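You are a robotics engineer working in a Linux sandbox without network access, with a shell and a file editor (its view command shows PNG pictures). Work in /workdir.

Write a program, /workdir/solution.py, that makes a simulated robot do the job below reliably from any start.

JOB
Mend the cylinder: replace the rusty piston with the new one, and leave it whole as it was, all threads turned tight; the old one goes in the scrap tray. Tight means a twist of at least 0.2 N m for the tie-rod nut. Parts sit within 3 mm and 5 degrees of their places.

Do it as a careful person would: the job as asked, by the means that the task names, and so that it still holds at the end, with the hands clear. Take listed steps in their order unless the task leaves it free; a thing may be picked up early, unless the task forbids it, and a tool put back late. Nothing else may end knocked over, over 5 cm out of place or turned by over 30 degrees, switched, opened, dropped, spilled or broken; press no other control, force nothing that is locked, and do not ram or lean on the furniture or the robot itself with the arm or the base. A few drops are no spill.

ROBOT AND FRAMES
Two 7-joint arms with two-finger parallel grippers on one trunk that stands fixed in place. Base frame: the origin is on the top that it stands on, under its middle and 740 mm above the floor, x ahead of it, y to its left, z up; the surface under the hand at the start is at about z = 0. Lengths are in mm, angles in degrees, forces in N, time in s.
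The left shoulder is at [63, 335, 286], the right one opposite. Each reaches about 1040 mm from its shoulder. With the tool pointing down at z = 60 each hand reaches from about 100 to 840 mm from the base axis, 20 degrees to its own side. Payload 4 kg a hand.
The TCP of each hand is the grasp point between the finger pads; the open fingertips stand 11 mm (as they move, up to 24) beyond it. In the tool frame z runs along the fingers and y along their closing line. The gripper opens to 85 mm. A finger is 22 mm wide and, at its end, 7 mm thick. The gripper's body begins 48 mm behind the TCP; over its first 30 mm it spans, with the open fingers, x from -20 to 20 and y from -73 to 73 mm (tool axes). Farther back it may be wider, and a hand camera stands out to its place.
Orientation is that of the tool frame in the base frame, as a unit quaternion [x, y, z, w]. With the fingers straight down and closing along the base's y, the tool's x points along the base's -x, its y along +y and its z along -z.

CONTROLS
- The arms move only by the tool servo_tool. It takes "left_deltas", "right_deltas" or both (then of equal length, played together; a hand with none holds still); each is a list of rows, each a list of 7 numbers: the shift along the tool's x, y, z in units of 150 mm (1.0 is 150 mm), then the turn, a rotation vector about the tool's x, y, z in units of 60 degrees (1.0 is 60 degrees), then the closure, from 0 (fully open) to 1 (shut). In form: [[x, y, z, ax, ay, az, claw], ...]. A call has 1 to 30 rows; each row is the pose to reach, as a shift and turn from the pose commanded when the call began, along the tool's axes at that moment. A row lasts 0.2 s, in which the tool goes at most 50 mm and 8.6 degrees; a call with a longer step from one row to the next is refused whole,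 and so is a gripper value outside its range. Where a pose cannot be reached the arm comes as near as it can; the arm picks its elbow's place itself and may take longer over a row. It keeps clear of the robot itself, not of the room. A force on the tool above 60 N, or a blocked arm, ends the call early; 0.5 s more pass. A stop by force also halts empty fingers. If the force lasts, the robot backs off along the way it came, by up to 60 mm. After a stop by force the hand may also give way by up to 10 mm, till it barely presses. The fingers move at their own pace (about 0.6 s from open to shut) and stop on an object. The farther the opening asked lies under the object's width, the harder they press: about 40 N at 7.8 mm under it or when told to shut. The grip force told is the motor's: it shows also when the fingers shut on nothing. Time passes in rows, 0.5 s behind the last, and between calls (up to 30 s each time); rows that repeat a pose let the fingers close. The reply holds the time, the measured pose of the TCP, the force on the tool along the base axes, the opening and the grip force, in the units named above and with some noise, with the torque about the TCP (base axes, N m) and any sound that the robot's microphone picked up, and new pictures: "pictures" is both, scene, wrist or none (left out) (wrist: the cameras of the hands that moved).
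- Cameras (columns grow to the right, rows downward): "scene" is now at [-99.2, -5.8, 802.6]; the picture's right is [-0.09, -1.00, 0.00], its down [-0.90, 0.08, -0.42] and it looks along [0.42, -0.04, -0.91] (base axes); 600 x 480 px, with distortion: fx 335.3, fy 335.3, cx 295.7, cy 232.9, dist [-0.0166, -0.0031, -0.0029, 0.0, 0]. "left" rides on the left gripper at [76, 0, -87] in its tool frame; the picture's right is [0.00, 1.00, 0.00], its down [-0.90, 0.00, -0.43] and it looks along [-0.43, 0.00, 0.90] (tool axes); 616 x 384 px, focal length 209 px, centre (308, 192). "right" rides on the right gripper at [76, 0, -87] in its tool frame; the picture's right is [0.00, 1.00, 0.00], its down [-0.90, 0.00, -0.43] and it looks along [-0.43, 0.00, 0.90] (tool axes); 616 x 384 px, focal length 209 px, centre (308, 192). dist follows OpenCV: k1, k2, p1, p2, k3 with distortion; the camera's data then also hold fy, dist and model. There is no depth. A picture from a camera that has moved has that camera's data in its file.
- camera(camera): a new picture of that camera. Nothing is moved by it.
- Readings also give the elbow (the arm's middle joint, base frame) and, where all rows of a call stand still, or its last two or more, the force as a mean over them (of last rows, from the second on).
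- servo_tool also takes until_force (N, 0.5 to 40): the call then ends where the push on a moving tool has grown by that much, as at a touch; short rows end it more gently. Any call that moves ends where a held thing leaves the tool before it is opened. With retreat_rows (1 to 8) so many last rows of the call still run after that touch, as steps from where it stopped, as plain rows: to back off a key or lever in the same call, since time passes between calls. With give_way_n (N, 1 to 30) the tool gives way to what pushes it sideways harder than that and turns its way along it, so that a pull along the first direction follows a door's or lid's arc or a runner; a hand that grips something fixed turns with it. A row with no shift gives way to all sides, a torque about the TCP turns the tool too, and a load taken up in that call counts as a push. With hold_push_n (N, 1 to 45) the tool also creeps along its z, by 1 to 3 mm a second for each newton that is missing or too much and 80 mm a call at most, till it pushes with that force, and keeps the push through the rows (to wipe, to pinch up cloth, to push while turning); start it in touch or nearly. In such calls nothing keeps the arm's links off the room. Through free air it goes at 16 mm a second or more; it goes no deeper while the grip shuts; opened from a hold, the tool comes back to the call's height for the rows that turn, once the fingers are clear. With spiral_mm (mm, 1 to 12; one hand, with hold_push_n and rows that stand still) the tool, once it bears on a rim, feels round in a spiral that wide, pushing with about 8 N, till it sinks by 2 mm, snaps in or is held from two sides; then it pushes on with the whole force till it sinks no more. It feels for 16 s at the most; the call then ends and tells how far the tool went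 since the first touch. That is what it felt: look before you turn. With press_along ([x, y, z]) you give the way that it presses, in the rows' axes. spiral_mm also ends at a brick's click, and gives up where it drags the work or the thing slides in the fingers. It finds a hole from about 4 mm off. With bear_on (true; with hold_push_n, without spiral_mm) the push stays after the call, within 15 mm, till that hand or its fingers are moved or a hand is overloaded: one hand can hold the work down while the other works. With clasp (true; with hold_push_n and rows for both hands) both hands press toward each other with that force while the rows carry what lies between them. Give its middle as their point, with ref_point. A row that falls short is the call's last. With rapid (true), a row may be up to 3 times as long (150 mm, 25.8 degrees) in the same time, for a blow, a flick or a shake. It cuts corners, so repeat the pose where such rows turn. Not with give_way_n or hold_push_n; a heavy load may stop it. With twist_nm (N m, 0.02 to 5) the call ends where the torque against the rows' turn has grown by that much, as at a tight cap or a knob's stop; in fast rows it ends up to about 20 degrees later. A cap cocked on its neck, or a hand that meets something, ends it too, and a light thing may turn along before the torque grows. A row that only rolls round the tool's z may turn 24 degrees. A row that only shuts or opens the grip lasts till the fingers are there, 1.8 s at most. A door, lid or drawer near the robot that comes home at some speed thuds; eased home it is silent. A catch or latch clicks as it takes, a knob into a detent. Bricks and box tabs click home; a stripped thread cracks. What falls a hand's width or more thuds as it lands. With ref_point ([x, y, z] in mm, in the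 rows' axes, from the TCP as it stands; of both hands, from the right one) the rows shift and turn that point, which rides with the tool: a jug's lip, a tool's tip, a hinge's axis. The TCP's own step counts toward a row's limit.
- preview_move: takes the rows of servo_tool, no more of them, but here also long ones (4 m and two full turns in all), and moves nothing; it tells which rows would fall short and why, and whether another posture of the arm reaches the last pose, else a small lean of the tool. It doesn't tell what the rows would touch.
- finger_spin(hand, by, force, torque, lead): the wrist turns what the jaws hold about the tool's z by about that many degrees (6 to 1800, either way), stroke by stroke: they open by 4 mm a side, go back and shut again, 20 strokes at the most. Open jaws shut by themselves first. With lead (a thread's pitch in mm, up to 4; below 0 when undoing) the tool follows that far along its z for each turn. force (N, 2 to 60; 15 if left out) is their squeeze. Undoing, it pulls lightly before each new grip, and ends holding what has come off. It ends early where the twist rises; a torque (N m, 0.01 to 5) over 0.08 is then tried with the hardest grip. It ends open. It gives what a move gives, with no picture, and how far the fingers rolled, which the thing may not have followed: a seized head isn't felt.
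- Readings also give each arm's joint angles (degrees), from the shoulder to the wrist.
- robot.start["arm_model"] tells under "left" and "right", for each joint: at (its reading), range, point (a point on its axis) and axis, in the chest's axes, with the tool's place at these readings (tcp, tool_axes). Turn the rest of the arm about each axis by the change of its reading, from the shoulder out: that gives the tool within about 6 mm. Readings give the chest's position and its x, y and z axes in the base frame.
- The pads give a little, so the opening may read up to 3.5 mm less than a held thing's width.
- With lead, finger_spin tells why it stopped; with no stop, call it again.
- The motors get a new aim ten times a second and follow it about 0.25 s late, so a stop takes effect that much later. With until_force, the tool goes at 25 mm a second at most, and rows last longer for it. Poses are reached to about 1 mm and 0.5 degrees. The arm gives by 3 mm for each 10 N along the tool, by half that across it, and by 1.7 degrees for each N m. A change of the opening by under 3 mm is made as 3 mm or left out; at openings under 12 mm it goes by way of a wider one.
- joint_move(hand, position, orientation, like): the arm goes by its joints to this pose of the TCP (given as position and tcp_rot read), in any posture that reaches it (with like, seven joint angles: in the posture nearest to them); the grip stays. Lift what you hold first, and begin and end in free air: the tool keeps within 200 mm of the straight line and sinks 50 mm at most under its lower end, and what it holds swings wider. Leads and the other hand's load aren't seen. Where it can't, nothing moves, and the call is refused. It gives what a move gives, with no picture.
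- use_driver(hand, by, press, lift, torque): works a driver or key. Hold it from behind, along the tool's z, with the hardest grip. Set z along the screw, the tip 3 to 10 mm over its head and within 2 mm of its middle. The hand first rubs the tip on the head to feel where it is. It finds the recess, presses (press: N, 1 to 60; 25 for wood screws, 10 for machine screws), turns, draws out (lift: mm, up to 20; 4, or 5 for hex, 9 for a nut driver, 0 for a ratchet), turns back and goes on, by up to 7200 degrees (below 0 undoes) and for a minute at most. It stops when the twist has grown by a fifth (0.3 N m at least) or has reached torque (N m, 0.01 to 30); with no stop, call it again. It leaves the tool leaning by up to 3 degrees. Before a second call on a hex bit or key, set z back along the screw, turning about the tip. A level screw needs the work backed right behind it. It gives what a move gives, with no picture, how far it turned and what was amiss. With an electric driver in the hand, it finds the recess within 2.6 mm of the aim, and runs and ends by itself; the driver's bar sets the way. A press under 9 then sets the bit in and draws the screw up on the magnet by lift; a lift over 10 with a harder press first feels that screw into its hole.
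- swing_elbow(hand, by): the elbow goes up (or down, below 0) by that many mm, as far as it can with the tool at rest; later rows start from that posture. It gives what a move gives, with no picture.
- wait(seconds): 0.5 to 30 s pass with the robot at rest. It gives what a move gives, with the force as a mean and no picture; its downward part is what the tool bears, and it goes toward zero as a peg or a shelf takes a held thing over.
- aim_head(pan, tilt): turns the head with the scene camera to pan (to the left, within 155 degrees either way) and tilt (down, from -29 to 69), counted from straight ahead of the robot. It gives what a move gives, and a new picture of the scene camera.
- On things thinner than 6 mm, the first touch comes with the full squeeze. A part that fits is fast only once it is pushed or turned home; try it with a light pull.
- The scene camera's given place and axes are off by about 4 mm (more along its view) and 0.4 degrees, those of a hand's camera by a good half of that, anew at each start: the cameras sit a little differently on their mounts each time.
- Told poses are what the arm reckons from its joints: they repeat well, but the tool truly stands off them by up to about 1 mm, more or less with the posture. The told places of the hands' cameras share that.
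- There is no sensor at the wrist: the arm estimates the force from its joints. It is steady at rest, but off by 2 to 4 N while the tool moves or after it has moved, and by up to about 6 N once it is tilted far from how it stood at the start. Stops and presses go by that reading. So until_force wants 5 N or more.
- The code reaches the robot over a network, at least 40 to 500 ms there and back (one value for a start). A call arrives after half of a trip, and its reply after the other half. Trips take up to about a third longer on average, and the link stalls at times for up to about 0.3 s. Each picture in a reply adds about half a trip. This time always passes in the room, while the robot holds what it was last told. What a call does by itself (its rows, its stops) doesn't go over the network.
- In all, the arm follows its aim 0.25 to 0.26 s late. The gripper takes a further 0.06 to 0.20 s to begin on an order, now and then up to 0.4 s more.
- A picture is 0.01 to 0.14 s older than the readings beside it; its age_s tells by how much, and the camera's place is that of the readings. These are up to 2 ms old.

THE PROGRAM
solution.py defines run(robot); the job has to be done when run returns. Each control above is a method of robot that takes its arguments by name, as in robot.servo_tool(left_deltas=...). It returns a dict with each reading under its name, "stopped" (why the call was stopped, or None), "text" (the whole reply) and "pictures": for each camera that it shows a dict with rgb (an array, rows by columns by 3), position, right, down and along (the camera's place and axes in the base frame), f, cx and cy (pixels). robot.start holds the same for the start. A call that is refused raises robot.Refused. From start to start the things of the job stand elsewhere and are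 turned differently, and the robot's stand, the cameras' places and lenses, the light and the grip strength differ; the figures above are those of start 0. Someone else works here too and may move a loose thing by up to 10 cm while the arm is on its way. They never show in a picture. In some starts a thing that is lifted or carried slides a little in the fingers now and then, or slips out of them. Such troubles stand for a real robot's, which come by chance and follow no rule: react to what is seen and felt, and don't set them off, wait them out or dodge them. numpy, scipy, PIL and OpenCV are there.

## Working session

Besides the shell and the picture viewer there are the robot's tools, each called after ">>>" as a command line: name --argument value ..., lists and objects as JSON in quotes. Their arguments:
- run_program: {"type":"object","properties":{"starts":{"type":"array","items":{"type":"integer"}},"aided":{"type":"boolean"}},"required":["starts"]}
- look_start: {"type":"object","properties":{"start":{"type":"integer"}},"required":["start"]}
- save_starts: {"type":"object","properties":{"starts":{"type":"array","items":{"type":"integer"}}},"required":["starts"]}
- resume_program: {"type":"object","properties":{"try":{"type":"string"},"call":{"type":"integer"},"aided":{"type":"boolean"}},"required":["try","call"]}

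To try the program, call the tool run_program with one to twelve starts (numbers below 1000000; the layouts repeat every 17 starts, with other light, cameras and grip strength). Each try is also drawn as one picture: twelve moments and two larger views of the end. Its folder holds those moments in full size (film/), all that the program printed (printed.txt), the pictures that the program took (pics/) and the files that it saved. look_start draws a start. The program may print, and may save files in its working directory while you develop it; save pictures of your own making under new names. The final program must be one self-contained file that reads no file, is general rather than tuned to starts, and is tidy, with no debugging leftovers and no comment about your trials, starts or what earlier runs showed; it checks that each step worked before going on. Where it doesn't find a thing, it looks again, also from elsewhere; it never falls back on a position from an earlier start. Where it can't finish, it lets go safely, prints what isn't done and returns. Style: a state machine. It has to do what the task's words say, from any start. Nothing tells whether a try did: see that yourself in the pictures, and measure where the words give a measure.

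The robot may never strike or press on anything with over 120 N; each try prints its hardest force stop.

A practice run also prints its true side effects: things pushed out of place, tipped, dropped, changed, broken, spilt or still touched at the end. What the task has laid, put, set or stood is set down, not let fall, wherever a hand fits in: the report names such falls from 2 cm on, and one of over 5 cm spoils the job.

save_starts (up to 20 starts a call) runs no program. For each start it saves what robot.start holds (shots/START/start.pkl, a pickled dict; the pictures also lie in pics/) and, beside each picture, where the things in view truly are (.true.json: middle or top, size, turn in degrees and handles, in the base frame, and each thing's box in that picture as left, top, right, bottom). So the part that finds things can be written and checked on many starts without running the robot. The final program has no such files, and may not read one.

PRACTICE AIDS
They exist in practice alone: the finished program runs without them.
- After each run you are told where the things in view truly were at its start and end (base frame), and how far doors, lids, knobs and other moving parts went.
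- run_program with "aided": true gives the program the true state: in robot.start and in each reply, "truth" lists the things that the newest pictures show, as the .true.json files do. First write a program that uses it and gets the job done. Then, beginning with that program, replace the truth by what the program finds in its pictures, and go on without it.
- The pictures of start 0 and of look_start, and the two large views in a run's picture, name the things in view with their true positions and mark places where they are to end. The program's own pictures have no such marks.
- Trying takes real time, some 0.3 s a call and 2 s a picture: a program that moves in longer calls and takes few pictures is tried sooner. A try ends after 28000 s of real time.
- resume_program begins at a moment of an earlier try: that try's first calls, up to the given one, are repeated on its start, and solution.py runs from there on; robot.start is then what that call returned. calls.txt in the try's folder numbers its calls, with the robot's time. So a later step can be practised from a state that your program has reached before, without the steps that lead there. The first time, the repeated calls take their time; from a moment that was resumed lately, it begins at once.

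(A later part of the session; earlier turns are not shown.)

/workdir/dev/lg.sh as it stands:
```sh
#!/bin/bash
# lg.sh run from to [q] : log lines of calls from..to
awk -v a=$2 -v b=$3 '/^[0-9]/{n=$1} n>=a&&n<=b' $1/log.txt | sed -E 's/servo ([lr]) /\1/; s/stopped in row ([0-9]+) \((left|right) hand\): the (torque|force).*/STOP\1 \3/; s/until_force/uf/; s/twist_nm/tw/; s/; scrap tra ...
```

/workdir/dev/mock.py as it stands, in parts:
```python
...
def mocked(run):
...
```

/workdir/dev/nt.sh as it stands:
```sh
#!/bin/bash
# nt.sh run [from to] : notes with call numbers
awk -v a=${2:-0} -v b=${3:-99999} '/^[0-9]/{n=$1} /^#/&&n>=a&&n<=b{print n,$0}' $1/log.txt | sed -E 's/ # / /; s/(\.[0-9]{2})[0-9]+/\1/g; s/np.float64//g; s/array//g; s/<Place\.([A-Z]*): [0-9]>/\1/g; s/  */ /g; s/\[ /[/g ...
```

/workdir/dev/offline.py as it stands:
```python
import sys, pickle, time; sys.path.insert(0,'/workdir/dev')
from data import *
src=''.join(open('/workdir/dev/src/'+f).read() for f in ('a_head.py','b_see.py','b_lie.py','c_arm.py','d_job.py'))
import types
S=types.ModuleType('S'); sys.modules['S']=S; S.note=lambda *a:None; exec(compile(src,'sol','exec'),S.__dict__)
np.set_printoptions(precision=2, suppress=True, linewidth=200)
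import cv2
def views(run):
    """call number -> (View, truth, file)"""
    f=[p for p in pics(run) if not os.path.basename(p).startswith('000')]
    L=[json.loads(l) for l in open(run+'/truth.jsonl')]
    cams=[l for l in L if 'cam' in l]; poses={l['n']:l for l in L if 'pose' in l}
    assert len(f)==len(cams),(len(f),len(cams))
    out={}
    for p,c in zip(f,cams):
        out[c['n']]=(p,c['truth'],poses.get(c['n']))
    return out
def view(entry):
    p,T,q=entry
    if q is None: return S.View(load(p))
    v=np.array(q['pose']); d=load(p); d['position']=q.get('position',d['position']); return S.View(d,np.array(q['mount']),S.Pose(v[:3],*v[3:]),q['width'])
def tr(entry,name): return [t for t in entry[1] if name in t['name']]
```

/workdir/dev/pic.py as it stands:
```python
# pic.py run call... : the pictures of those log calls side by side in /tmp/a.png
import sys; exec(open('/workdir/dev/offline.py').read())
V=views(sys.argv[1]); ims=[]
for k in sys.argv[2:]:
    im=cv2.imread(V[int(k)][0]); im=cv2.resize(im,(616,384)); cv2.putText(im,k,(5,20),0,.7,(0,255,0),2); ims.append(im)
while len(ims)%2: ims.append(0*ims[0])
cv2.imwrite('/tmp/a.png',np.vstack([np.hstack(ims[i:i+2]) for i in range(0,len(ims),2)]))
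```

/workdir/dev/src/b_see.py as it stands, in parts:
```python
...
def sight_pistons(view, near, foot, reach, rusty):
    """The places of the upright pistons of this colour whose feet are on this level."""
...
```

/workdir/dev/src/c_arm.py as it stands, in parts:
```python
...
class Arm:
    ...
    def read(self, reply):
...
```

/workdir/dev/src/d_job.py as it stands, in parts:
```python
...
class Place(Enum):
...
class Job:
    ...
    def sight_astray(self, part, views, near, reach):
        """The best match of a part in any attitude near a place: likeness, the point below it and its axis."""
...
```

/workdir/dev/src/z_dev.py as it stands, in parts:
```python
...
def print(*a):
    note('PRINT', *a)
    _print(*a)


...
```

>>> run_program --starts '[178,179,180,182,183,184,185,186]' --aided true

```text
start 178: the program ran to its end; ended at 829 s after 402 calls; force stops 0; side effects: cy piston old was dropped, not set down; picture: runs/026_start178/film.png
truly, at the start (base frame, mm): new piston middle [242.0, -370.0, 50.0], turned 86.0 degrees; cylinder head middle [247.0, -161.0, 92.0], turned -90.0 degrees; tie-rod nut middle [223.0, -130.0, 108.0], turned -90.0 degrees; tie-rod nut middle [223.0, -192.0, 108.0], turned -90.0 degrees; tie-rod nut middle [285.0, -130.0, 108.0], turned -90.0 degrees; tie-rod nut middle [285.0, -192.0, 108.0], turned -90.0 degrees; rusty piston middle [254.0, -161.0, 80.0], turned -90.0 degrees; scrap tray top [180.0, 54.0, 4.0], turned -103.0 degrees; cylinder leaflet middle [548.0, -161.0, 133.0], turned -90.0 degrees; stock carton middle [599.0, -478.0, 50.0], turned -90.0 degrees; green solenoid middle [389.0, -541.0, 16.0], turned -99.0 degrees; stock carton middle [599.0, 156.0, 45.0], turned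 -91.0 degrees; black solenoid middle [369.0, -421.0, 16.0], turned -93.0 degrees; stock carton middle [599.0, -658.0, 65.0], turned -90.0 degrees; stock carton middle [599.0, 336.0, 60.0], turned -90.0 degrees
truly, at the end (base frame, mm): new piston middle [254.0, -161.0, 80.0], turned 172.0 degrees; cylinder head middle [320.0, -53.0, 20.0], turned -103.0 degrees; tie-rod nut middle [111.0, -184.0, 14.0], turned -133.0 degrees; tie-rod nut middle [378.0, -103.0, 14.0], turned -174.0 degrees; tie-rod nut middle [122.0, -112.0, 14.0], turned -179.0 degrees; tie-rod nut middle [374.0, -223.0, 14.0], turned 166.0 degrees; rusty piston middle [183.0, 50.0, 54.0], turned -49.0 degrees; scrap tray top [180.0, 54.0, 4.0], turned -103.0 degrees; green solenoid middle [389.0, -541.0, 16.0], turned -99.0 degrees; black solenoid middle [369.0, -421.0, 16.0], turned -93.0 degrees
remove_head: the part has slipped out of the fingers
scrap_piston: the part has slipped out of the fingers
fit_piston: the new piston has slid in the fingers
fit_head: the head is not where it was
fit_head: the head is not where it was
fit_head: the head is not where it was
fit_head: the head is not where it was
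fit_head: the head is not where it was
fit_head: the head is not where it was
Not done: SEARCH

start 179: the program ran to its end; ended at 1444 s after 597 calls; force stops 0; side effects: cy piston old was dropped, not set down; picture: runs/026_start179/film.png
truly, at the start (base frame, mm): new piston middle [359.0, -107.0, 50.0], turned 142.0 degrees; cylinder head middle [247.0, -211.0, 92.0], turned -90.0 degrees; tie-rod nut middle [223.0, -180.0, 108.0], turned -90.0 degrees; tie-rod nut middle [223.0, -242.0, 108.0], turned -90.0 degrees; tie-rod nut middle [285.0, -180.0, 108.0], turned -90.0 degrees; tie-rod nut middle [285.0, -242.0, 108.0], turned -90.0 degrees; rusty piston middle [254.0, -211.0, 80.0], turned -90.0 degrees; scrap tray top [165.0, 74.0, 4.0], turned -79.0 degrees; cylinder leaflet middle [543.0, -213.0, 133.0], turned -92.0 degrees; stock carton middle [599.0, 106.0, 45.0], turned -91.0 degrees; stock carton middle [599.0, -528.0, 50.0], turned -90.0 degrees; black solenoid middle [369.0, -471.0, 16.0], turned -93.0 degrees; green solenoid middle [389.0, -591.0, 16.0], turned -99.0 degrees; stock carton middle [599.0, -708.0, 65.0], turned -90.0 degrees; stock carton middle [599.0, 286.0, 60.0], turned -90.0 degrees
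truly, at the end (base frame, mm): new piston middle [254.0, -211.0, 80.0], turned 167.0 degrees; cylinder head middle [247.0, -211.0, 92.0], turned -90.0 degrees; tie-rod nut middle [223.0, -180.0, 108.0], turned -37.0 degrees; tie-rod nut middle [223.0, -242.0, 108.0], turned -75.0 degrees; tie-rod nut middle [285.0, -180.0, 108.0], turned 138.0 degrees; tie-rod nut middle [285.0, -242.0, 108.0], turned 86.0 degrees; rusty piston middle [166.0, 70.0, 54.0], turned -82.0 degrees; scrap tray top [165.0, 74.0, 4.0], turned -79.0 degrees; black solenoid middle [369.0, -471.0, 16.0], turned -93.0 degrees; green solenoid middle [389.0, -591.0, 16.0], turned -99.0 degrees
scrap_piston: the part has slipped out of the fingers
The cylinder is mended.

start 180: the program ran to its end; ended at 664 s after 298 calls; force stops 0; side effects: cy piston was dropped, not set down; cy head was dropped, not set down; picture: runs/026_start180/film.png
truly, at the start (base frame, mm): new piston middle [137.0, -231.0, 50.0], turned 143.0 degrees; cylinder head middle [247.0, -11.0, 92.0], turned -90.0 degrees; tie-rod nut middle [223.0, 20.0, 108.0], turned -90.0 degrees; tie-rod nut middle [223.0, -42.0, 108.0], turned -90.0 degrees; tie-rod nut middle [285.0, 20.0, 108.0], turned -90.0 degrees; tie-rod nut middle [285.0, -42.0, 108.0], turned -90.0 degrees; rusty piston middle [254.0, -11.0, 80.0], turned -90.0 degrees; scrap tray top [259.0, 308.0, 4.0], turned -54.0 degrees; cylinder leaflet middle [548.0, -11.0, 133.0], turned -90.0 degrees; black solenoid middle [369.0, -271.0, 16.0], turned -93.0 degrees; stock carton middle [599.0, 306.0, 45.0], turned -91.0 degrees; scrap tray middle [259.0, 308.0, 15.0], turned -54.0 degrees; green solenoid middle [389.0, -391.0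, 16.0], turned -99.0 degrees
truly, at the end (base frame, mm): new piston middle [169.0, -141.0, 50.0], turned 162.0 degrees; cylinder head middle [153.0, 113.0, 18.0], turned -97.0 degrees; tie-rod nut middle [303.0, -142.0, 14.0], turned 173.0 degrees; tie-rod nut middle [374.0, 63.0, 14.0], turned -133.0 degrees; tie-rod nut middle [375.0, -81.0, 14.0], turned -139.0 degrees; tie-rod nut middle [303.0, 123.0, 14.0], turned -151.0 degrees; rusty piston middle [259.0, 296.0, 54.0], turned -76.0 degrees; scrap tray top [259.0, 308.0, 4.0], turned -54.0 degrees; green solenoid middle [389.0, -391.0, 16.0], turned -99.0 degrees
remove_head: the part has slipped out of the fingers
fit_piston: the part has slipped out of the fingers
fit_piston: the part has slipped out of the fingers
The cylinder is mended.

start 182: the program ran to its end; ended at 746 s after 343 calls; force stops 0; side effects: none; picture: runs/026_start182/film.png
truly, at the start (base frame, mm): new piston middle [287.0, -173.0, 50.0], turned 52.0 degrees; cylinder head middle [247.0, -11.0, 92.0], turned -90.0 degrees; tie-rod nut middle [223.0, 20.0, 108.0], turned -90.0 degrees; tie-rod nut middle [223.0, -42.0, 108.0], turned -90.0 degrees; tie-rod nut middle [285.0, 20.0, 108.0], turned -90.0 degrees; tie-rod nut middle [285.0, -42.0, 108.0], turned -90.0 degrees; rusty piston middle [254.0, -11.0, 80.0], turned -90.0 degrees; scrap tray top [297.0, 215.0, 4.0], turned -74.0 degrees; cylinder leaflet middle [548.0, -11.0, 133.0], turned -90.0 degrees; black solenoid middle [369.0, -271.0, 16.0], turned -93.0 degrees; scrap tray middle [297.0, 215.0, 15.0], turned -74.0 degrees; stock carton middle [599.0, 306.0, 45.0], turned -91.0 degrees; stock carton middle [599.0, -328.0, 50.0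], turned -90.0 degrees; green solenoid middle [389.0, -391.0, 16.0], turned -99.0 degrees
truly, at the end (base frame, mm): new piston middle [254.0, -12.0, 80.0], turned -6.0 degrees; cylinder head middle [145.0, -150.0, 18.0], turned -81.0 degrees; tie-rod nut middle [146.0, 70.0, 14.0], turned 144.0 degrees; tie-rod nut middle [363.0, 72.0, 14.0], turned -175.0 degrees; tie-rod nut middle [375.0, -85.0, 14.0], turned 162.0 degrees; tie-rod nut middle [192.0, 107.0, 14.0], turned 119.0 degrees; rusty piston middle [286.0, 214.0, 54.0], turned -57.0 degrees; scrap tray top [297.0, 215.0, 4.0], turned -74.0 degrees; green solenoid middle [389.0, -391.0, 16.0], turned -99.0 degrees
fit_piston: the part has slipped out of the fingers
retrieve: something is in the way of the new piston
recover: the part has slipped out of the fingers
fit_head: the part has slipped out of the fingers
The cylinder is mended.

start 183: the program ran to its end; ended at 631 s after 264 calls; force stops 0; side effects: none; picture: runs/026_start183/film.png
truly, at the start (base frame, mm): new piston middle [215.0, -356.0, 50.0], turned -142.0 degrees; cylinder head middle [197.0, -161.0, 92.0], turned -90.0 degrees; tie-rod nut middle [173.0, -130.0, 108.0], turned -90.0 degrees; tie-rod nut middle [173.0, -192.0, 108.0], turned -90.0 degrees; tie-rod nut middle [235.0, -130.0, 108.0], turned -90.0 degrees; tie-rod nut middle [235.0, -192.0, 108.0], turned -90.0 degrees; rusty piston middle [204.0, -161.0, 80.0], turned -90.0 degrees; scrap tray top [163.0, 67.0, 4.0], turned -99.0 degrees; stock carton middle [549.0, 156.0, 45.0], turned -91.0 degrees; cylinder leaflet middle [404.0, -161.0, 133.0], turned -90.0 degrees; green solenoid middle [339.0, -541.0, 16.0], turned -99.0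 degrees; black solenoid middle [319.0, -421.0, 16.0], turned -93.0 degrees; stock carton middle [549.0, -478.0, 50.0], turned -89.0 degrees; stock carton middle [549.0, 336.0, 60.0], turned -89.0 degrees; stock carton middle [549.0, -658.0, 65.0], turned -90.0 degrees
truly, at the end (base frame, mm): new piston middle [204.0, -161.0, 80.0], turned -134.0 degrees; cylinder head middle [-5.0, -205.0, 18.0], turned -136.0 degrees; tie-rod nut middle [276.0, 197.0, 14.0], turned -154.0 degrees; tie-rod nut middle [338.0, 234.0, 14.0], turned 177.0 degrees; tie-rod nut middle [323.0, 162.0, 14.0], turned 160.0 degrees; tie-rod nut middle [72.0, -125.0, 14.0], turned -176.0 degrees; rusty piston middle [158.0, 72.0, 54.0], turned -85.0 degrees; scrap tray top [163.0, 67.0, 4.0], turned -99.0 degrees; green solenoid middle [339.0, -541.0, 16.0], turned -99.0 degrees; black solenoid middle [319.0, -421.0, 16.0], turned -93.0 degrees; stock carton middle [549.0, -658.0, 65.0], turned -90.0 degrees; stock carton middle [549.0, -478.0, 50.0], turned -89.0 degrees
fit_piston: the new piston has slid in the fingers
recover: there is no room for the new piston
recover: there is no room for the new piston
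recover: there is no room for the new piston
Not done: FIT_PISTON

start 184: the program ran to its end; ended at 731 s after 333 calls; force stops 0; side effects: vb coil black was pushed out of place; cy piston old was dropped, not set down; picture: runs/026_start184/film.png
truly, at the start (base frame, mm): new piston middle [242.0, -249.0, 50.0], turned -32.0 degrees; cylinder head middle [247.0, -111.0, 92.0], turned -90.0 degrees; tie-rod nut middle [223.0, -80.0, 108.0], turned -90.0 degrees; tie-rod nut middle [223.0, -142.0, 108.0], turned -90.0 degrees; tie-rod nut middle [285.0, -80.0, 108.0], turned -90.0 degrees; tie-rod nut middle [285.0, -142.0, 108.0], turned -90.0 degrees; rusty piston middle [254.0, -111.0, 80.0], turned -90.0 degrees; scrap tray top [238.0, 159.0, 4.0], turned -91.0 degrees; cylinder leaflet middle [526.0, -111.0, 133.0], turned -92.0 degrees; black solenoid middle [369.0, -371.0, 16.0], turned -93.0 degrees; green solenoid middle [389.0, -491.0, 16.0], turned -99.0 degrees; stock carton middle [599.0, -428.0, 50.0], turned -89.0 degrees; stock carton middle [599.0, 206.0, 45.0], turned -91.0 degrees
truly, at the end (base frame, mm): new piston middle [385.0, -343.0, 31.0], turned -41.0 degrees; cylinder head middle [124.0, -150.0, 18.0], turned -85.0 degrees; tie-rod nut middle [243.0, 21.0, 14.0], turned -111.0 degrees; tie-rod nut middle [170.0, 8.0, 14.0], turned 160.0 degrees; tie-rod nut middle [349.0, 10.0, 14.0], turned 169.0 degrees; tie-rod nut middle [303.0, 21.0, 14.0], turned -116.0 degrees; rusty piston middle [218.0, 212.0, 54.0], turned -61.0 degrees; scrap tray top [238.0, 159.0, 4.0], turned -91.0 degrees; green solenoid middle [389.0, -491.0, 16.0], turned -99.0 degrees; black solenoid middle [392.0, -431.0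, 16.0], turned -73.0 degrees
remove_head: the part has slipped out of the fingers
scrap_piston: the part has slipped out of the fingers
fit_piston: the part has slipped out of the fingers
retrieve: the fingers missed the new piston
retrieve: the fingers missed the new piston
retrieve: the fingers missed the new piston
Not done: SEARCH

start 185: the program ran to its end; ended at 1634 s after 711 calls; force stops 0; side effects: none; picture: runs/026_start185/film.png
truly, at the start (base frame, mm): new piston middle [71.0, -134.0, 50.0], turned 11.0 degrees; cylinder head middle [197.0, -11.0, 92.0], turned -90.0 degrees; tie-rod nut middle [173.0, 20.0, 108.0], turned -90.0 degrees; tie-rod nut middle [173.0, -42.0, 108.0], turned -90.0 degrees; tie-rod nut middle [235.0, 20.0, 108.0], turned -90.0 degrees; tie-rod nut middle [235.0, -42.0, 108.0], turned -90.0 degrees; rusty piston middle [204.0, -11.0, 80.0], turned -90.0 degrees; scrap tray top [239.0, 324.0, 4.0], turned -115.0 degrees; cylinder leaflet middle [517.0, -11.0, 133.0], turned -88.0 degrees; stock carton middle [549.0, 306.0, 45.0], turned -91.0 degrees; scrap tray middle [239.0, 324.0, 15.0], turned -115.0 degrees; black solenoid middle [319.0, -271.0, 16.0], turned -93.0 degrees; stock carton middle [549.0, 486.0, 60.0], turned -89.0 degrees; stock carton middle [549.0, -328.0, 50.0], turned -89.0 degrees
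truly, at the end (base frame, mm): new piston middle [204.0, -11.0, 80.0], turned 33.0 degrees; cylinder head middle [197.0, -11.0, 92.0], turned -90.0 degrees; tie-rod nut middle [173.0, 20.0, 108.0], turned -76.0 degrees; tie-rod nut middle [173.0, -42.0, 108.0], turned -68.0 degrees; tie-rod nut middle [235.0, 20.0, 108.0], turned -98.0 degrees; tie-rod nut middle [235.0, -42.0, 108.0], turned -76.0 degrees; rusty piston middle [234.0, 316.0, 54.0], turned -118.0 degrees; scrap tray top [239.0, 324.0, 4.0], turned -115.0 degrees; green solenoid middle [339.0, -391.0, 16.0], turned -99.0 degrees; stock carton middle [549.0, -508.0, 65.0], turned -90.0 degrees; stock carton middle [549.0, 486.0, 60.0], turned -89.0 degrees
remove_head: the part has slipped out of the fingers
scrap_piston: the part has slipped out of the fingers
retrieve: the part has slipped out of the fingers
The cylinder is mended.

start 186: the program ran to its end; ended at 847 s after 319 calls; force stops 0; side effects: none; picture: runs/026_start186/film.png
truly, at the start (base frame, mm): new piston middle [266.0, -208.0, 50.0], turned -2.0 degrees; cylinder head middle [247.0, -11.0, 92.0], turned -90.0 degrees; tie-rod nut middle [223.0, 20.0, 108.0], turned -90.0 degrees; tie-rod nut middle [223.0, -42.0, 108.0], turned -90.0 degrees; tie-rod nut middle [285.0, 20.0, 108.0], turned -90.0 degrees; tie-rod nut middle [285.0, -42.0, 108.0], turned -90.0 degrees; rusty piston middle [254.0, -11.0, 80.0], turned -90.0 degrees; scrap tray top [237.0, 244.0, 4.0], turned -109.0 degrees; stock carton middle [599.0, 306.0, 45.0], turned -91.0 degrees; cylinder leaflet middle [553.0, -12.0, 133.0], turned -89.0 degrees; scrap tray middle [237.0, 244.0, 15.0], turned -109.0 degrees; black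 solenoid middle [369.0, -271.0, 16.0], turned -93.0 degrees; stock carton middle [599.0, 486.0, 60.0], turned -90.0 degrees
truly, at the end (base frame, mm): new piston middle [254.0, -11.0, 80.0], turned 23.0 degrees; cylinder head middle [378.0, -135.0, 18.0], turned -58.0 degrees; tie-rod nut middle [362.0, 135.0, 14.0], turned -127.0 degrees; tie-rod nut middle [170.0, 99.0, 14.0], turned -147.0 degrees; tie-rod nut middle [374.0, 63.0, 14.0], turned -125.0 degrees; tie-rod nut middle [386.0, 3.0, 14.0], turned -87.0 degrees; rusty piston middle [241.0, 246.0, 54.0], turned -76.0 degrees; scrap tray top [237.0, 244.0, 4.0], turned -109.0 degrees; green solenoid middle [389.0, -391.0, 16.0], turned -99.0 degrees
fit_piston: the part has slipped out of the fingers
fit_piston: the part has slipped out of the fingers
fit_head: the part has slipped out of the fingers
The cylinder is mended.
```

```bash
cd /workdir; for r in 178 182 184 185; do echo "=== $r"; W=150 dev/nt.sh runs/026_start$r 150 | grep -vE "tint|STATE (SEARCH|RETR|REMOVE_NUT|FIT_NUT)|tight|hold" | head -32; done
```

```text
=== 178
210 STATE REMOVE_HEAD
219 DROP head
220 PRINT remove_head: the part has slipped out of the fingers
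231 examine [362.64 7.9 ] 3 [(([327.15, -55.73]), 167.06, 0.0, BENCH), (([326.21, -55.45]), 166.50, 0.0, BENCH)]
231 STATE SCRAP_PISTON
240 DROP piston
241 PRINT scrap_piston: the part has slipped out of the fingers
252 examine [179.63 59.99] 3 [(([183.24, 49.6 ]), 0.0, 4.0, TRAY), (([183.69, 49.83]), 0.0, 4.0, TRAY), (([183.73, 50.56]), 0.0, 4.0, TRAY)]
252 STATE FIT_PISTON
265 PRINT fit_piston: the new piston has slid in the fingers
275 STATE FIT_PISTON
306 STATE FIT_HEAD
312 PRINT fit_head: the head is not where it was
323 examine [325.85 -54.9 ] 3 [(([327.31, -54.73]), 167.10, 0.0, BENCH), (([326.71, -54.34]), 166.49, 0.0, BENCH), (([325.9 , -54.83]), 166.63, 0.0, B
323 STATE FIT_HEAD
329 PRINT fit_head: the head is not where it was
340 examine [325.91 -55.02] 3 [(([327.08, -55.09]), 167.03, 0.0, BENCH), (([326.54, -54.36]), 166.53, 0.0, BENCH), (([326.16, -54.99]), 166.68, 0.0, B
340 STATE FIT_HEAD
346 PRINT fit_head: the head is not where it was
357 examine [326.18 -54.88] 3 [(([326.72, -55.06]), 167.01, 0.0, BENCH), (([326.39, -54.3 ]), 166.49, 0.0, BENCH), (([326.03, -55.19]), 166.70, 0.0, B
357 STATE FIT_HEAD
363 PRINT fit_head: the head is not where it was
374 examine [326.16 -54.61] 3 [(([326.9, -54.9]), 167.10, 0.0, BENCH), (([326.69, -54.29]), 166.39, 0.0, BENCH), (([325.83, -55.04]), 166.66, 0.0, BEN
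374 STATE FIT_HEAD
380 PRINT fit_head: the head is not where it was
391 examine [326.46 -54.47] 3 [(([326.86, -55.22]), 167.12, 0.0, BENCH), (([326.6 , -54.27]), 166.51, 0.0, BENCH), (([325.98, -55 ]), 166.60, 0.0, BEN
391 STATE FIT_HEAD
397 PRINT fit_head: the head is not where it was
402 PRINT Not done: SEARCH
=== 182
213 STATE REMOVE_HEAD
227 STATE SCRAP_PISTON
238 tray depth 66.67
244 STATE FIT_PISTON
255 DROP piston
256 PRINT fit_piston: the part has slipped out of the fingers
267 examine [253.81 -10.94] 3 []
267 astray 0.52 [261.62 -14.9 56.47] ((13.30), -27.25)
269 righting 13.31 13.31 [261.62 -14.9 112.15 -27.26 0 0 ] [374.31 -155.28 67 -57.07 13.31 0 ]
277 PRINT retrieve: something is in the way of the new piston
279 DROP piston
280 PRINT recover: the part has slipped out of the fingers
291 examine [274.77 -231.74] 3 [(([387.11, -194.64]), 0.0, 0.0, BENCH), (([387.39, -194.67]), 0.0, 0.0, BENCH), (([387.48, -194.49]), 0.0, 0.0, BENCH)
291 STATE FIT_PISTON
317 STATE FIT_HEAD
328 DROP head
329 PRINT fit_head: the part has slipped out of the fingers
340 examine [254.4 -11.2] 3 [(([152.44, -150.14]), -170.75, 0.0, BENCH), (([152.66, -149.3 ]), -170.87, 0.0, BENCH)]
343 PRINT The cylinder is mended.
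=== 184
214 STATE REMOVE_HEAD
222 DROP head
223 PRINT remove_head: the part has slipped out of the fingers
234 examine [74.07 -158.81] 3 [(([130.74, -149.93]), -174.73, 0.0, BENCH), (([131.08, -149.59]), -174.81, 0.0, BENCH), (([130.56, -149.35]), -174.91, 
234 STATE SCRAP_PISTON
245 tray depth 74.15
246 DROP piston
247 PRINT scrap_piston: the part has slipped out of the fingers
258 examine [236.4 170.68] 3 [(([217.8 , 211.47]), 0.0, 4.0, TRAY), (([218.22, 211.29]), 0.0, 4.0, TRAY), (([218.53, 211.36]), 0.0, 4.0, TRAY)]
258 STATE FIT_PISTON
276 DROP piston
277 PRINT fit_piston: the part has slipped out of the fingers
288 examine [253.29 -112.15] 3 [(([254.86, -112.58]), 0.0, (55.0), ASTRAY), (([255.18, -111.04]), 0.0, (55.0), ASTRAY)]
290 righting 0.0 0.0 [255.02 -111.81 105 -120 0 0 ] [350.1 -219.36 67 -142.16 0 0 ]
293 PRINT retrieve: the fingers missed the new piston
304 examine [255.02 -111.81] 3 [(([252.99, -111.76]), 0.0, (55.0), ASTRAY), (([254.61, -112.58]), 0.0, (55.0), ASTRAY), (([255.33, -110.94]), 0.0, (55
306 righting 0.0 0.0 [253.8 -112.17 105 -30 0 0 ] [350.1 -219.36 67 -142.16 0 0 ]
309 PRINT retrieve: the fingers missed the new piston
320 examine [253.8 -112.17] 3 [(([252.94, -112.49]), 0.0, (55.0), ASTRAY), (([254.82, -112.67]), 0.0, (55.0), ASTRAY)]
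322 righting 0.0 0.0 [253.88 -112.58 105 -60 0 0 ] [350.1 -219.36 67 -142.16 0 0 ]
327 PRINT retrieve: the fingers missed the new piston
333 PRINT Not done: SEARCH
=== 185
206 STATE REMOVE_HEAD
215 PRINT remove_head: the part has slipped out of the fingers
226 examine [216.07 -202.56] 3 [(([203.54, -184.71]), 127.96, 0.0, BENCH), (([203.81, -185.33]), 127.93, 0.0, BENCH), (([204.32, -185.54]), 127.89, 0.
226 STATE SCRAP_PISTON
242 DROP piston
243 PRINT scrap_piston: the part has slipped out of the fingers
254 examine [204.46 -10.58] 3 []
254 astray 0.6 [206.5 -21.6 56.44] ((16.49), -81.85)
256 righting 16.49 16.49 [206.5 -21.6 113.05 -81.86 0 0 ] [348.48 -166.58 67 -59.85 16.49 0 ]
262 DROP piston
263 PRINT retrieve: the part has slipped out of the fingers
274 examine [348.61 -166.31] 3 []
274 astray 0.73 [361.69 -165.72 0 ] ((106.42), -32.82)
276 righting 106.43 0.0 [361.69 -165.72 21.9 -212.82 -12 0 ] [348.48 -166.58 67 -19.85 -12 0 ]
298 examine [347.5 -166.09] 3 []
298 astray 0.7 [349.46 -164.89 0.01] ((106.63), 160.70)
300 righting 106.64 94.0 [349.46 -164.89 21.99 -199.29 -32 0 ] [336.48 169.42 67 89.85 62 0 ]
323 examine [337.15 168.87] 3 [(([336.96, 166.55]), 0.0, 0.0, BENCH), (([337.5 , 166.16]), 0.0, 0.0, BENCH), (([336.86, 166.81]), 0.0, 0.0, BENCH)]
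323 STATE SCRAP_PISTON
336 tray depth 77.14
342 STATE FIT_PISTON
362 STATE FIT_HEAD
606 yaws -98.0 -63.0 -75.0 -68.0
671 yaws -98.0 -68.0 -75.0 -76.0
671 STATE INSPECT
696 spun -98.0 -68.0 -76.0 -76.0
705 examine [233.92 317.31] 3 [(([233.63, 316.7 ]), 0.0, 4.0, TRAY), (([233.29, 316.08]), 0.0, 4.0, TRAY), (([233.99, 315.37]), 0.0, 4.0, TRAY)]
708 nuts [(0.23), (0.31), (0.39), (0.35)]
708 port -179.84
711 PRINT The cylinder is mended.
```

```bash
cd /workdir; S='s/; nut [-0-9,]* y-?[0-9]*( t[0-9]*)?//g; s/ c-?[0-9.]* F/ F/; s/ Mz [-0-9.]*//'; W=300 dev/lg.sh runs/026_start184 276 333 | sed -E "$S" | grep -vE "preview|tint|^[0-9]+ cam|STATE" | uniq | cut -c1-170; echo; W=300 dev/lg.sh runs/026_start182 267 280 | sed -E "$S" | grep -vE "preview|tint|^[0-9]+ cam|STATE" | cut -c1-170
```

```text
276 t638.2 l n=7 o=6 p 242.9 -249.1 215.1 h-73 t-0.2 F -0.4 0.8 -3.7 w 16 48.1  
# DROP piston
277 t641.9 l n=13 o=6 p 253.3 -112.2 214.1 h-25.9 t0.1 F -0.6 -0.1 -1.1 w 6 0.1  
# PRINT fit_piston: the part has slipped out of the fingers
278 t643.1 l n=2 o=15 p 253.3 -112.1 214 h-25.9 t0.1 F -0.7 -0.1 -1.1 w 15.1 0  
279 t643.9 l n=1 o=15 p 253.3 -112.1 214 h-25.9 t0.1 F -0.6 -0.1 -1.1 w 15.1 0.1  
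281 t648.7 l n=21 o=66 p 252.1 -112.1 169.8 h-166.4 t0.3 F -0.2 -0.2 -0.5 w 66.8 0.1  
  T new 385,-343,31 y-41 t90; head 124,-150,18 y-85; rusty 218,212,54 y-61 t0
284 t652.7 l n=16 o=66 p 253.6 -112.1 170.4 h-66.6 t0.2 F 0.8 0.3 -0.1 w 66.8 0  
  T new 385,-343,31 y-41 t90; head 124,-150,18 y-85; rusty 218,212,54 y-61 t0
287 t656.7 l n=16 o=66 p 253.5 -112.3 170 h33.8 t-0.1 F -0.5 1.2 -0.7 w 66.8 0  
  T new 385,-343,31 y-41 t90; head 124,-150,18 y-85; rusty 218,212,54 y-61 t0
# examine [ 253.29 -112.15] 3 [(array([ 254.86, -112.58]), 0, np.float64(55), <Place.ASTRAY: 5>), (array([ 255.18, -111.04]), 0, np.float64(55), <Place.ASTRAY: 5>)]
# righting 0 0 [ 255.02 -111.81  105.   -120.      0.      0.  ] [ 350.1  -219.36   67.   -142.16    0.      0.  ]
291 t663.3 l n=23 o=33 p 255.2 -112.2 180.3 h-120 t-0.1 F -0.1 1.1 0 w 32.8 0  
292 t666.9 luf=9 n=15 o=33 p 255.1 -111.5 104.5 h-120 t-0.2 F -0.3 -0.2 -1 w 32.8 0  
293 t668.1 l n=2 o=6 p 255 -111.5 104.5 h-120 t-0.2 F -0.4 -0.2 -1 w 5.6 0.1  
# PRINT retrieve: the fingers missed the new piston
294 t669.3 l n=2 o=15 p 255.1 -111.5 104.4 h-120 t-0.2 F -0.3 -0.2 -1 w 14.5 0.1  
295 t670.6 l n=4 o=15 p 255.3 -111.4 170.6 h-120 t-0.1 F -0.9 -0.6 -1.7 w 14.5 0  
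297 t673.1 l n=9 o=66 p 254.5 -112.5 169 h-166.3 t0 F 0.3 0.9 -0.6 w 66 0  
  T new 385,-343,31 y-41 t90; head 124,-150,18 y-85; rusty 218,212,54 y-61 t0
300 t677.1 l n=16 o=66 p 255.5 -111.4 170 h-66 t-0.3 F 0 1 0.4 w 66 0  
  T new 385,-343,31 y-41 t90; head 124,-150,18 y-85; rusty 218,212,54 y-61 t0
303 t681.1 l n=16 o=66 p 254.9 -111.9 170.5 h33.5 t-0.3 F 0.1 0.8 -0.4 w 66 0  
  T new 385,-343,31 y-41 t90; head 124,-150,18 y-85; rusty 218,212,54 y-61 t0
# examine [ 255.02 -111.81] 3 [(array([ 252.99, -111.76]), 0, np.float64(55), <Place.ASTRAY: 5>), (array([ 254.61, -112.58]), 0, np.float64(55), <Place.ASTRAY: 5>), (arra
# righting 0 0 [ 253.8  -112.17  105.    -30.      0.      0.  ] [ 350.1  -219.36   67.   -142.16    0.      0.  ]
307 t685.3 l n=11 o=33 p 253.7 -112.3 179.4 h-29.8 t-0.1 F 1 0.1 0 w 32.8 0  
308 t688.9 luf=9 n=15 o=33 p 253.7 -112.1 104.6 h-29.8 t-0.1 F -0.3 0.6 -0.2 w 32.8 0.1  
309 t690.2 l n=2 o=6 p 253.7 -112 104.4 h-29.8 t-0.1 F -0.3 0.6 -0.2 w 6 0.2  
# PRINT retrieve: the fingers missed the new piston
310 t691.4 l n=2 o=15 p 253.7 -112 104.4 h-29.8 t-0.1 F -0.4 0.7 -0.2 w 15.1 0  
311 t692.8 l n=4 o=15 p 253.9 -112.1 170.7 h-29.8 t0.1 F 0.7 -0.5 0 w 15.1 0  
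313 t697.7 l n=21 o=66 p 253.4 -112.5 169 h-166.4 t0.1 F 0.5 0.3 0.7 w 66.5 0  
  T new 385,-343,31 y-41 t90; head 124,-150,18 y-85; rusty 218,212,54 y-61 t0
316 t701.7 l n=16 o=66 p 254.5 -112.2 170.2 h-66.4 t-0 F -0.2 0.7 -0.3 w 66.5 0  
  T new 385,-343,31 y-41 t90; head 124,-150,18 y-85; rusty 218,212,54 y-61 t0
319 t705.7 l n=16 o=66 p 253.2 -112.2 170 h33.9 t0.1 F -0.5 0.3 -0.5 w 66.5 0  
  T new 385,-343,31 y-41 t90; head 124,-150,18 y-85; rusty 218,212,54 y-61 t0
# examine [ 253.8  -112.17] 3 [(array([ 252.94, -112.49]), 0, np.float64(55), <Place.ASTRAY: 5>), (array([ 254.82, -112.67]), 0, np.float64(55), <Place.ASTRAY: 5>)]
# righting 0 0 [ 253.88 -112.58  105.    -60.      0.      0.  ] [ 350.1  -219.36   67.   -142.16    0.      0.  ]
323 t710.6 l n=15 o=33 p 254.1 -112 180.3 h-60.1 t-0.3 F 0.1 0.6 -0.8 w 33.7 0.1  
324 t711.3 l n=1 o=33 p 254.1 -112 180.2 h-60.1 t-0.3 F 0.1 0.6 -0.8 w 33.7 0  
325 t712.1 l n=1 o=33 p 254.2 -112.8 179.2 h-60.1 t0.3 F -0.2 0.9 -0.4 w 33.7 0.1  
326 t715.7 luf=9 n=15 o=33 p 254.6 -113.1 104.1 h-60.1 t0.3 F -0.9 0.3 -0.6 w 33.7 0.1  
327 t717.1 l n=2 o=6 p 254.5 -113 104 h-60.1 t0.3 F -0.8 0.3 -0.6 w 5.3 0.1  
# PRINT retrieve: the fingers missed the new piston
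328 t718.5 l n=2 o=14 p 254.6 -113 104 h-60.1 t0.3 F -0.8 0.3 -0.6 w 13.9 0.1  
329 t719.9 l n=4 o=14 p 254.2 -113 170.1 h-60.1 t0.3 F -0.4 1.1 -1.1 w 13.9 0  
331 t726.7 l n=30 o=85 p 331.7 500.5 382.2 h-6.5 t0.2 F 0 0.3 -1.2 w 84.8 0.1  
332 t727.9 l n=3 o=85 p 276.6 539.9 391.4 h0 t0.3 F 0.4 -0.7 -1.1 w 84.8 0.1  
333 t731.4 joint l  p 276.8 540.2 391.6 h0.1 t0.3 F 0.3 0.3 -1 w 84.8 0.1  
# PRINT Not done: SEARCH

  T new 262,-15,115 y86 t13; head 129,-157,18 y-81; rusty 286,214,54 y-57 t0
# examine [253.81 -10.94] 3 []
# astray 0.52 [261.62 -14.9   56.47] (np.float64(13.30984159271518), -27.256431513441623)
# righting 13.31 13.31 [261.62 -14.9  112.15 -27.26   0.     0.  ] [ 374.31 -155.28   67.    -57.07   13.31    0.  ]
270 t629.8 l n=11 o=33 p 261.5 -14.8 181.6 h-27 t0.2 F 1.9 1 0.7 w 33.2 0  
271 t633.2 luf=9 n=14 o=33 p 261.8 -14.4 111.5 h-27 t0.2 F 1.2 0.1 1.6 w 33.2 0  
272 t634.5 l n=2 o=6 p 261.5 -14.6 111.4 h-27 t0.2 F 0.7 -0.6 1.8 w 16 41.3  
273 t638.7 luf=20 n=18 o=6 p 261.9 -15 200.8 h-27 t0.2 F 1.2 0.9 -1.8 w 16 40.9  
274 t639.5 l n=1 o=6 p 261.4 -14.8 215.2 h-27 t0.2 F 1.1 0.9 -1.5 w 16 41.4  
275 t641.4 l n=6 o=6 p 373.6 -155.9 214.2 h-57.3 t13.4 F -0.6 0.8 -1.1 w 16 41.2  
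276 t643.3 l n=6 o=6 p 373.6 -156 111.6 h-57.3 t13.4 F 1 1.1 -1.9 w 16 41.2  
277 t645.6 luf=9 n=7 o=6 p 374.1 -156.6 87.2 h-57.3 t13.4 F 0.5 -0.8 -1 w 16 40.7 STOP7 force
# PRINT retrieve: something is in the way of the new piston
278 t647.5 l n=7 o=6 p 373.5 -155.7 215.5 h-57.3 t13.4 F 0.5 0.2 -2.2 w 16 40.9  
# DROP piston
280 t650.8 l n=10 o=6 p 274.8 -231.7 215.3 h-42.5 t13.2 F 1.3 0.8 1.3 w 6.3 0.1  heard: thud
# PRINT recover: the part has slipped out of the fingers
```

```bash
cd /workdir; python3 dev/pic.py runs/026_start184 285 288 301 317; cp /tmp/a.png /tmp/b.png;  dev/lg.sh runs/026_start178 306 312 | cut -c1-150;  python3 dev/pic.py runs/026_start178 310 312 317 320; python3 -c "
import cv2,numpy as np
cv2.imwrite('/tmp/a.png',np.vstack([cv2.imread('/tmp/b.png')[:384],cv2.imread('/tmp/a.png')[:384]]))"
```

```text
306 t698.1 l n=3 o=26 p 254 -161 155.5 h-68.2 t0.2 c0.1 F 0.6 -0.1 -0.4 Mz -0.16 w 26 0.1  
# STATE FIT_HEAD
307 preview l  n=4 o=52 ok
308 preview l  n=4 o=52 ok
309 t701.7 l n=13 o=52 p 327.2 -55.8 125.9 h-13.1 t-0.1 c0.2 F -0.1 0 2 Mz 0.01 w 52 0  
310 cam left
  T new 254,-161,80 y172; head 320,-53,20 y-103 t3; nut 111,-184,14 y-133; nut 378,-103,14 y-174; nut 122,-112,14 y-179; nut 374,-223,14 y166; rusty 1
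311 t703.1 l n=2 o=52 p 326 -54.8 65.6 h-13.6 t-0.1 c0.1 F -0.5 1.3 2.1 Mz 0.01 w 52 0.1  
312 cam left
  T new 254,-161,80 y172; head 320,-53,20 y-103 t3; nut 111,-184,14 y-133; nut 378,-103,14 y-174; nut 122,-112,14 y-179; nut 374,-223,14 y166; rusty 1
# PRINT fit_head: the head is not where it was
```

View /tmp/a.png

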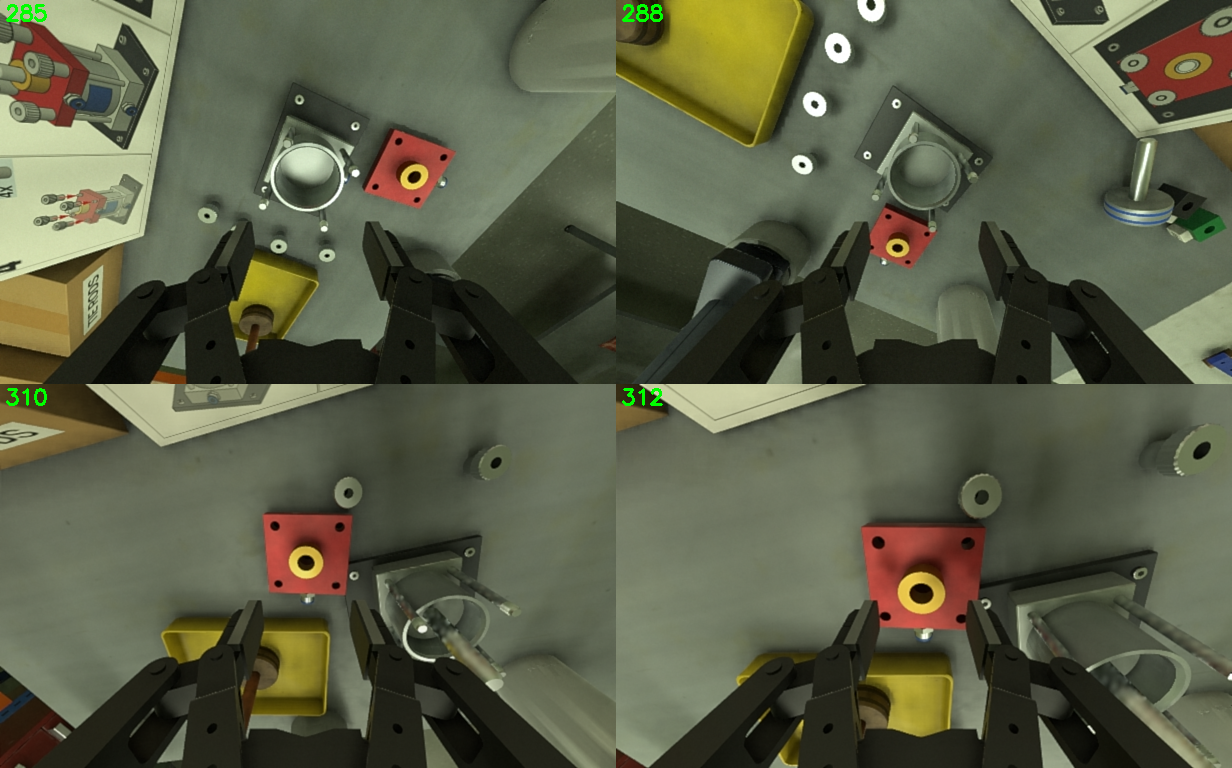

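```bash
cd /workdir; grep -E "^ *27[5-8]\b" runs/026_start182/calls.txt | cut -c1-400; grep -E "^27[7]" runs/026_start182/log.txt; ls runs/026_start182/film; cat > /tmp/t9.py <<'E'
exec(open('/workdir/dev/mock.py').read())
run='runs/026_start184'; V=views(run); j=mocked(run)
for n in j.nuts: n.place=S.Place.LOST
j.head.place=j.old.place=j.new.place=S.Place.LOST
vs=[view(V[k]) for k in (282,285,288)]
t=time.time(); print(j.sight_astray(j.new,vs,j.centre,60),time.time()-t)
print([S.sight_pistons(v,j.centre,30,110,False) for v in vs])
print(j.sight_astray(j.old,vs,j.centre,60))
E
python3 /tmp/t9.py
```

```text
275 641.4 s servo_tool
276 643.3 s servo_tool
277 645.6 s servo_tool
278 647.5 s servo_tool
277 t645.6 servo l until_force=9 n=7 o=6 p 374.1 -156.6 87.2 h-57.3 t13.4 c-0.0 F 0.5 -0.8 -1.0 Mz -0.02 w 16.0 40.7 q 81 44 41 92 -43 44 34 stopped in row 7 (left hand): the force  
00_0s.png
01_21s.png
02_71s.png
03_97s.png
04_133s.png
05_167s.png
06_240s.png
07_306s.png
08_382s.png
09_476s.png
10_662s.png
11_746s.png
(np.float64(0.278721210867012), array([216.35, -99.32,  31.32]), array([-0.89,  0.28, -0.36])) 5.020555019378662
[[], [], []]
(0.0, None, None)
```

```bash
cd /workdir; python3 dev/pic.py runs/026_start182 261 264 267 288; grep -E "^(26[17]|288)" -A1 runs/026_start182/log.txt | cut -c1-330
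```

```text
261 camera camera=left
  T new 262,-15,115 y86.0 t13; head 129,-157,18 y-81.0 t0; nut 146,70,14 y144.0 t0; nut 363,72,14 y-175.0 t0; nut 375,-85,14 y162.0 t0; nut 192,107,14 y119.0 t0; rusty 286,214,54 y-57.0 t0; scrap tray 297,215,4 y-74.0 tNone; scrap tray 297,215,15 y-74.0 t0
--
267 camera camera=left
  T new 262,-15,115 y86.0 t13; head 129,-157,18 y-81.0 t0; nut 146,70,14 y144.0 t0; nut 363,72,14 y-175.0 t0; nut 375,-85,14 y162.0 t0; nut 192,107,14 y119.0 t0; rusty 286,214,54 y-57.0 t0; scrap tray 297,215,4 y-74.0 tNone; scrap tray 297,215,15 y-74.0 t0
--
288 camera camera=left
  T new 387,-195,50 y76.0 t0; head 129,-157,18 y-81.0 t0; nut 146,70,14 y144.0 t0; nut 363,72,14 y-175.0 t0; nut 375,-85,14 y162.0 t0; nut 192,107,14 y119.0 t0; rusty 286,214,54 y-57.0 t0; scrap tray 297,215,4 y-74.0 tNone
```

View /tmp/a.png

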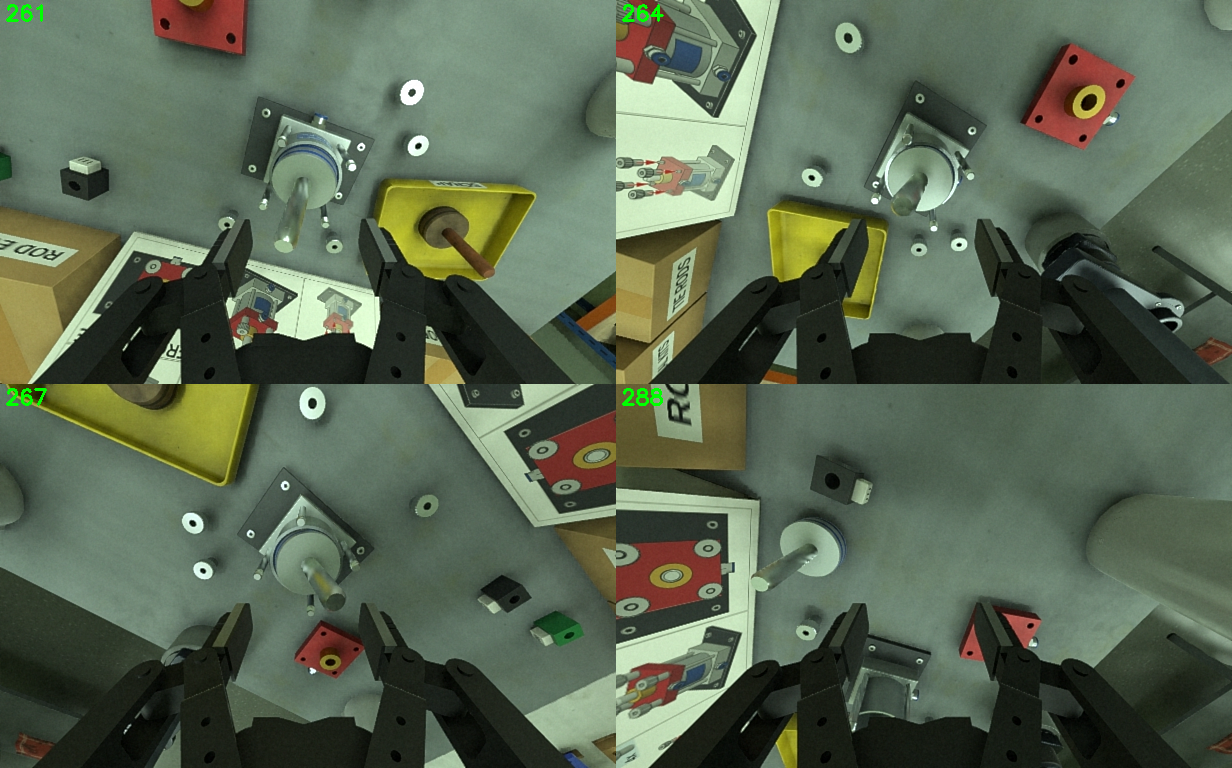

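```bash
cd /workdir; cat runs/019_*/log.txt runs/02[2-6]_*/log.txt | grep -c "until_force=9"; grep -H "until_force=9" runs/019_*/log.txt runs/02[2-6]_*/log.txt | grep "stopped in" | sed -E 's/runs.//; s/.log.txt//; s/ q( -?[0-9]+){7}//; s/servo //; s/Mz [^ ]* //; s/stopped in row/ST/; s/\(.* hand\).*//' | cut -c1-170; echo; echo "put-down touches (7 N), height of the pinch by opening:"; cat runs/019_*/log.txt runs/02[2-6]_*/log.txt | grep "until_force=7" | grep "stopped in" | awk '{for(i=1;i<=NF;i++){if($i=="p")z=$(i+3); if($i~/^o=/)o=$i}; if(z<100) print o, int(z/2)*2}' | sort | uniq -c | tr '\n' ';' | sed 's/  */ /g'
```

```text
732
022_start75:118 t299.4 l until_force=9 n=7 o=34 p 223.3 -80.4 131.7 h-178.6 t0.0 c0.2 F -0.6 -0.4 2.8 w 34.0 0.0 ST 6 
023_start87:1084 t2604.3 l until_force=9 n=7 o=34 p 115.4 179.8 115.7 h-29.5 t-12.3 c-0.0 F -3.2 -1.1 3.4 w 34.3 0.0 ST 7 
023_start87:1088 t2610.6 l until_force=9 n=7 o=43 p 115.3 180.0 121.0 h-30.1 t-12.1 c0.1 F -3.1 -2.0 3.6 w 43.7 0.3 ST 7 
023_start87:1092 t2616.6 l until_force=9 n=7 o=53 p 114.8 180.4 131.0 h-29.9 t-12.3 c0.2 F -5.0 0.0 -0.1 w 52.3 0.0 ST 5 
023_start87:1099 t2625.4 l until_force=9 n=7 o=61 p 115.0 179.2 130.9 h-29.4 t-11.9 c-0.0 F -4.4 -2.4 3.2 w 61.7 0.0 ST 6 
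023_start87:1106 t2634.2 l until_force=9 n=7 o=71 p 115.5 181.2 135.2 h-30.0 t-11.9 c0.1 F -4.4 -3.1 2.9 w 70.8 0.8 ST 5 
023_start87:1110 t2639.9 l until_force=9 n=7 o=80 p 115.3 179.6 132.1 h-29.5 t-12.3 c-0.0 F -2.6 -1.8 0.6 w 79.9 0.3 ST 5 
023_start87:1114 t2645.8 l until_force=9 n=7 o=85 p 115.6 180.3 129.9 h-30.1 t-11.8 c0.4 F -2.0 -0.1 4.3 w 85.2 1.2 ST 6 
023_start87:1118 t2651.5 l until_force=9 n=7 o=85 p 115.9 180.8 130.0 h-29.5 t-12.2 c0.2 F -3.8 -0.1 4.0 w 85.2 1.7 ST 6 
023_start87:1123 t2658.3 l until_force=9 n=7 o=85 p 115.7 180.0 129.9 h-30.1 t-11.8 c0.4 F -3.8 -3.3 2.3 w 85.2 0.9 ST 6 
023_start87:1127 t2664.0 l until_force=9 n=7 o=85 p 116.5 180.1 129.8 h-29.5 t-12.2 c0.3 F -2.3 -1.1 2.9 w 85.2 1.0 ST 6 
024_start90:248 t489.7 r until_force=9 n=8 o=42 p 335.9 7.0 33.2 h-15.2 t-0.1 c-0.1 F -0.9 0.7 1.9 w 42.0 0.1 ST 7 
026_start182:277 t645.6 l until_force=9 n=7 o=6 p 374.1 -156.6 87.2 h-57.3 t13.4 c-0.0 F 0.5 -0.8 -1.0 w 16.0 40.7 ST 7 

put-down touches (7 N), height of the pinch by opening:
 3 o=0 14; 1 o=0 16; 2 o=15 16; 3 o=15 18; 95 o=15 20; 17 o=15 22; 15 o=22 30; 3 o=22 32; 1 o=22 34; 1 o=22 38; 1 o=6 22; 1 o=6 50; 11 o=6 52; 18 o=6 54; 2 o=6 66; 1 o=6 68; 16 o=6 70; 4 o=6 72; 1 o=6 74; 1 o=6 94; 15 o=6 96; 1 o=6 98;
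```

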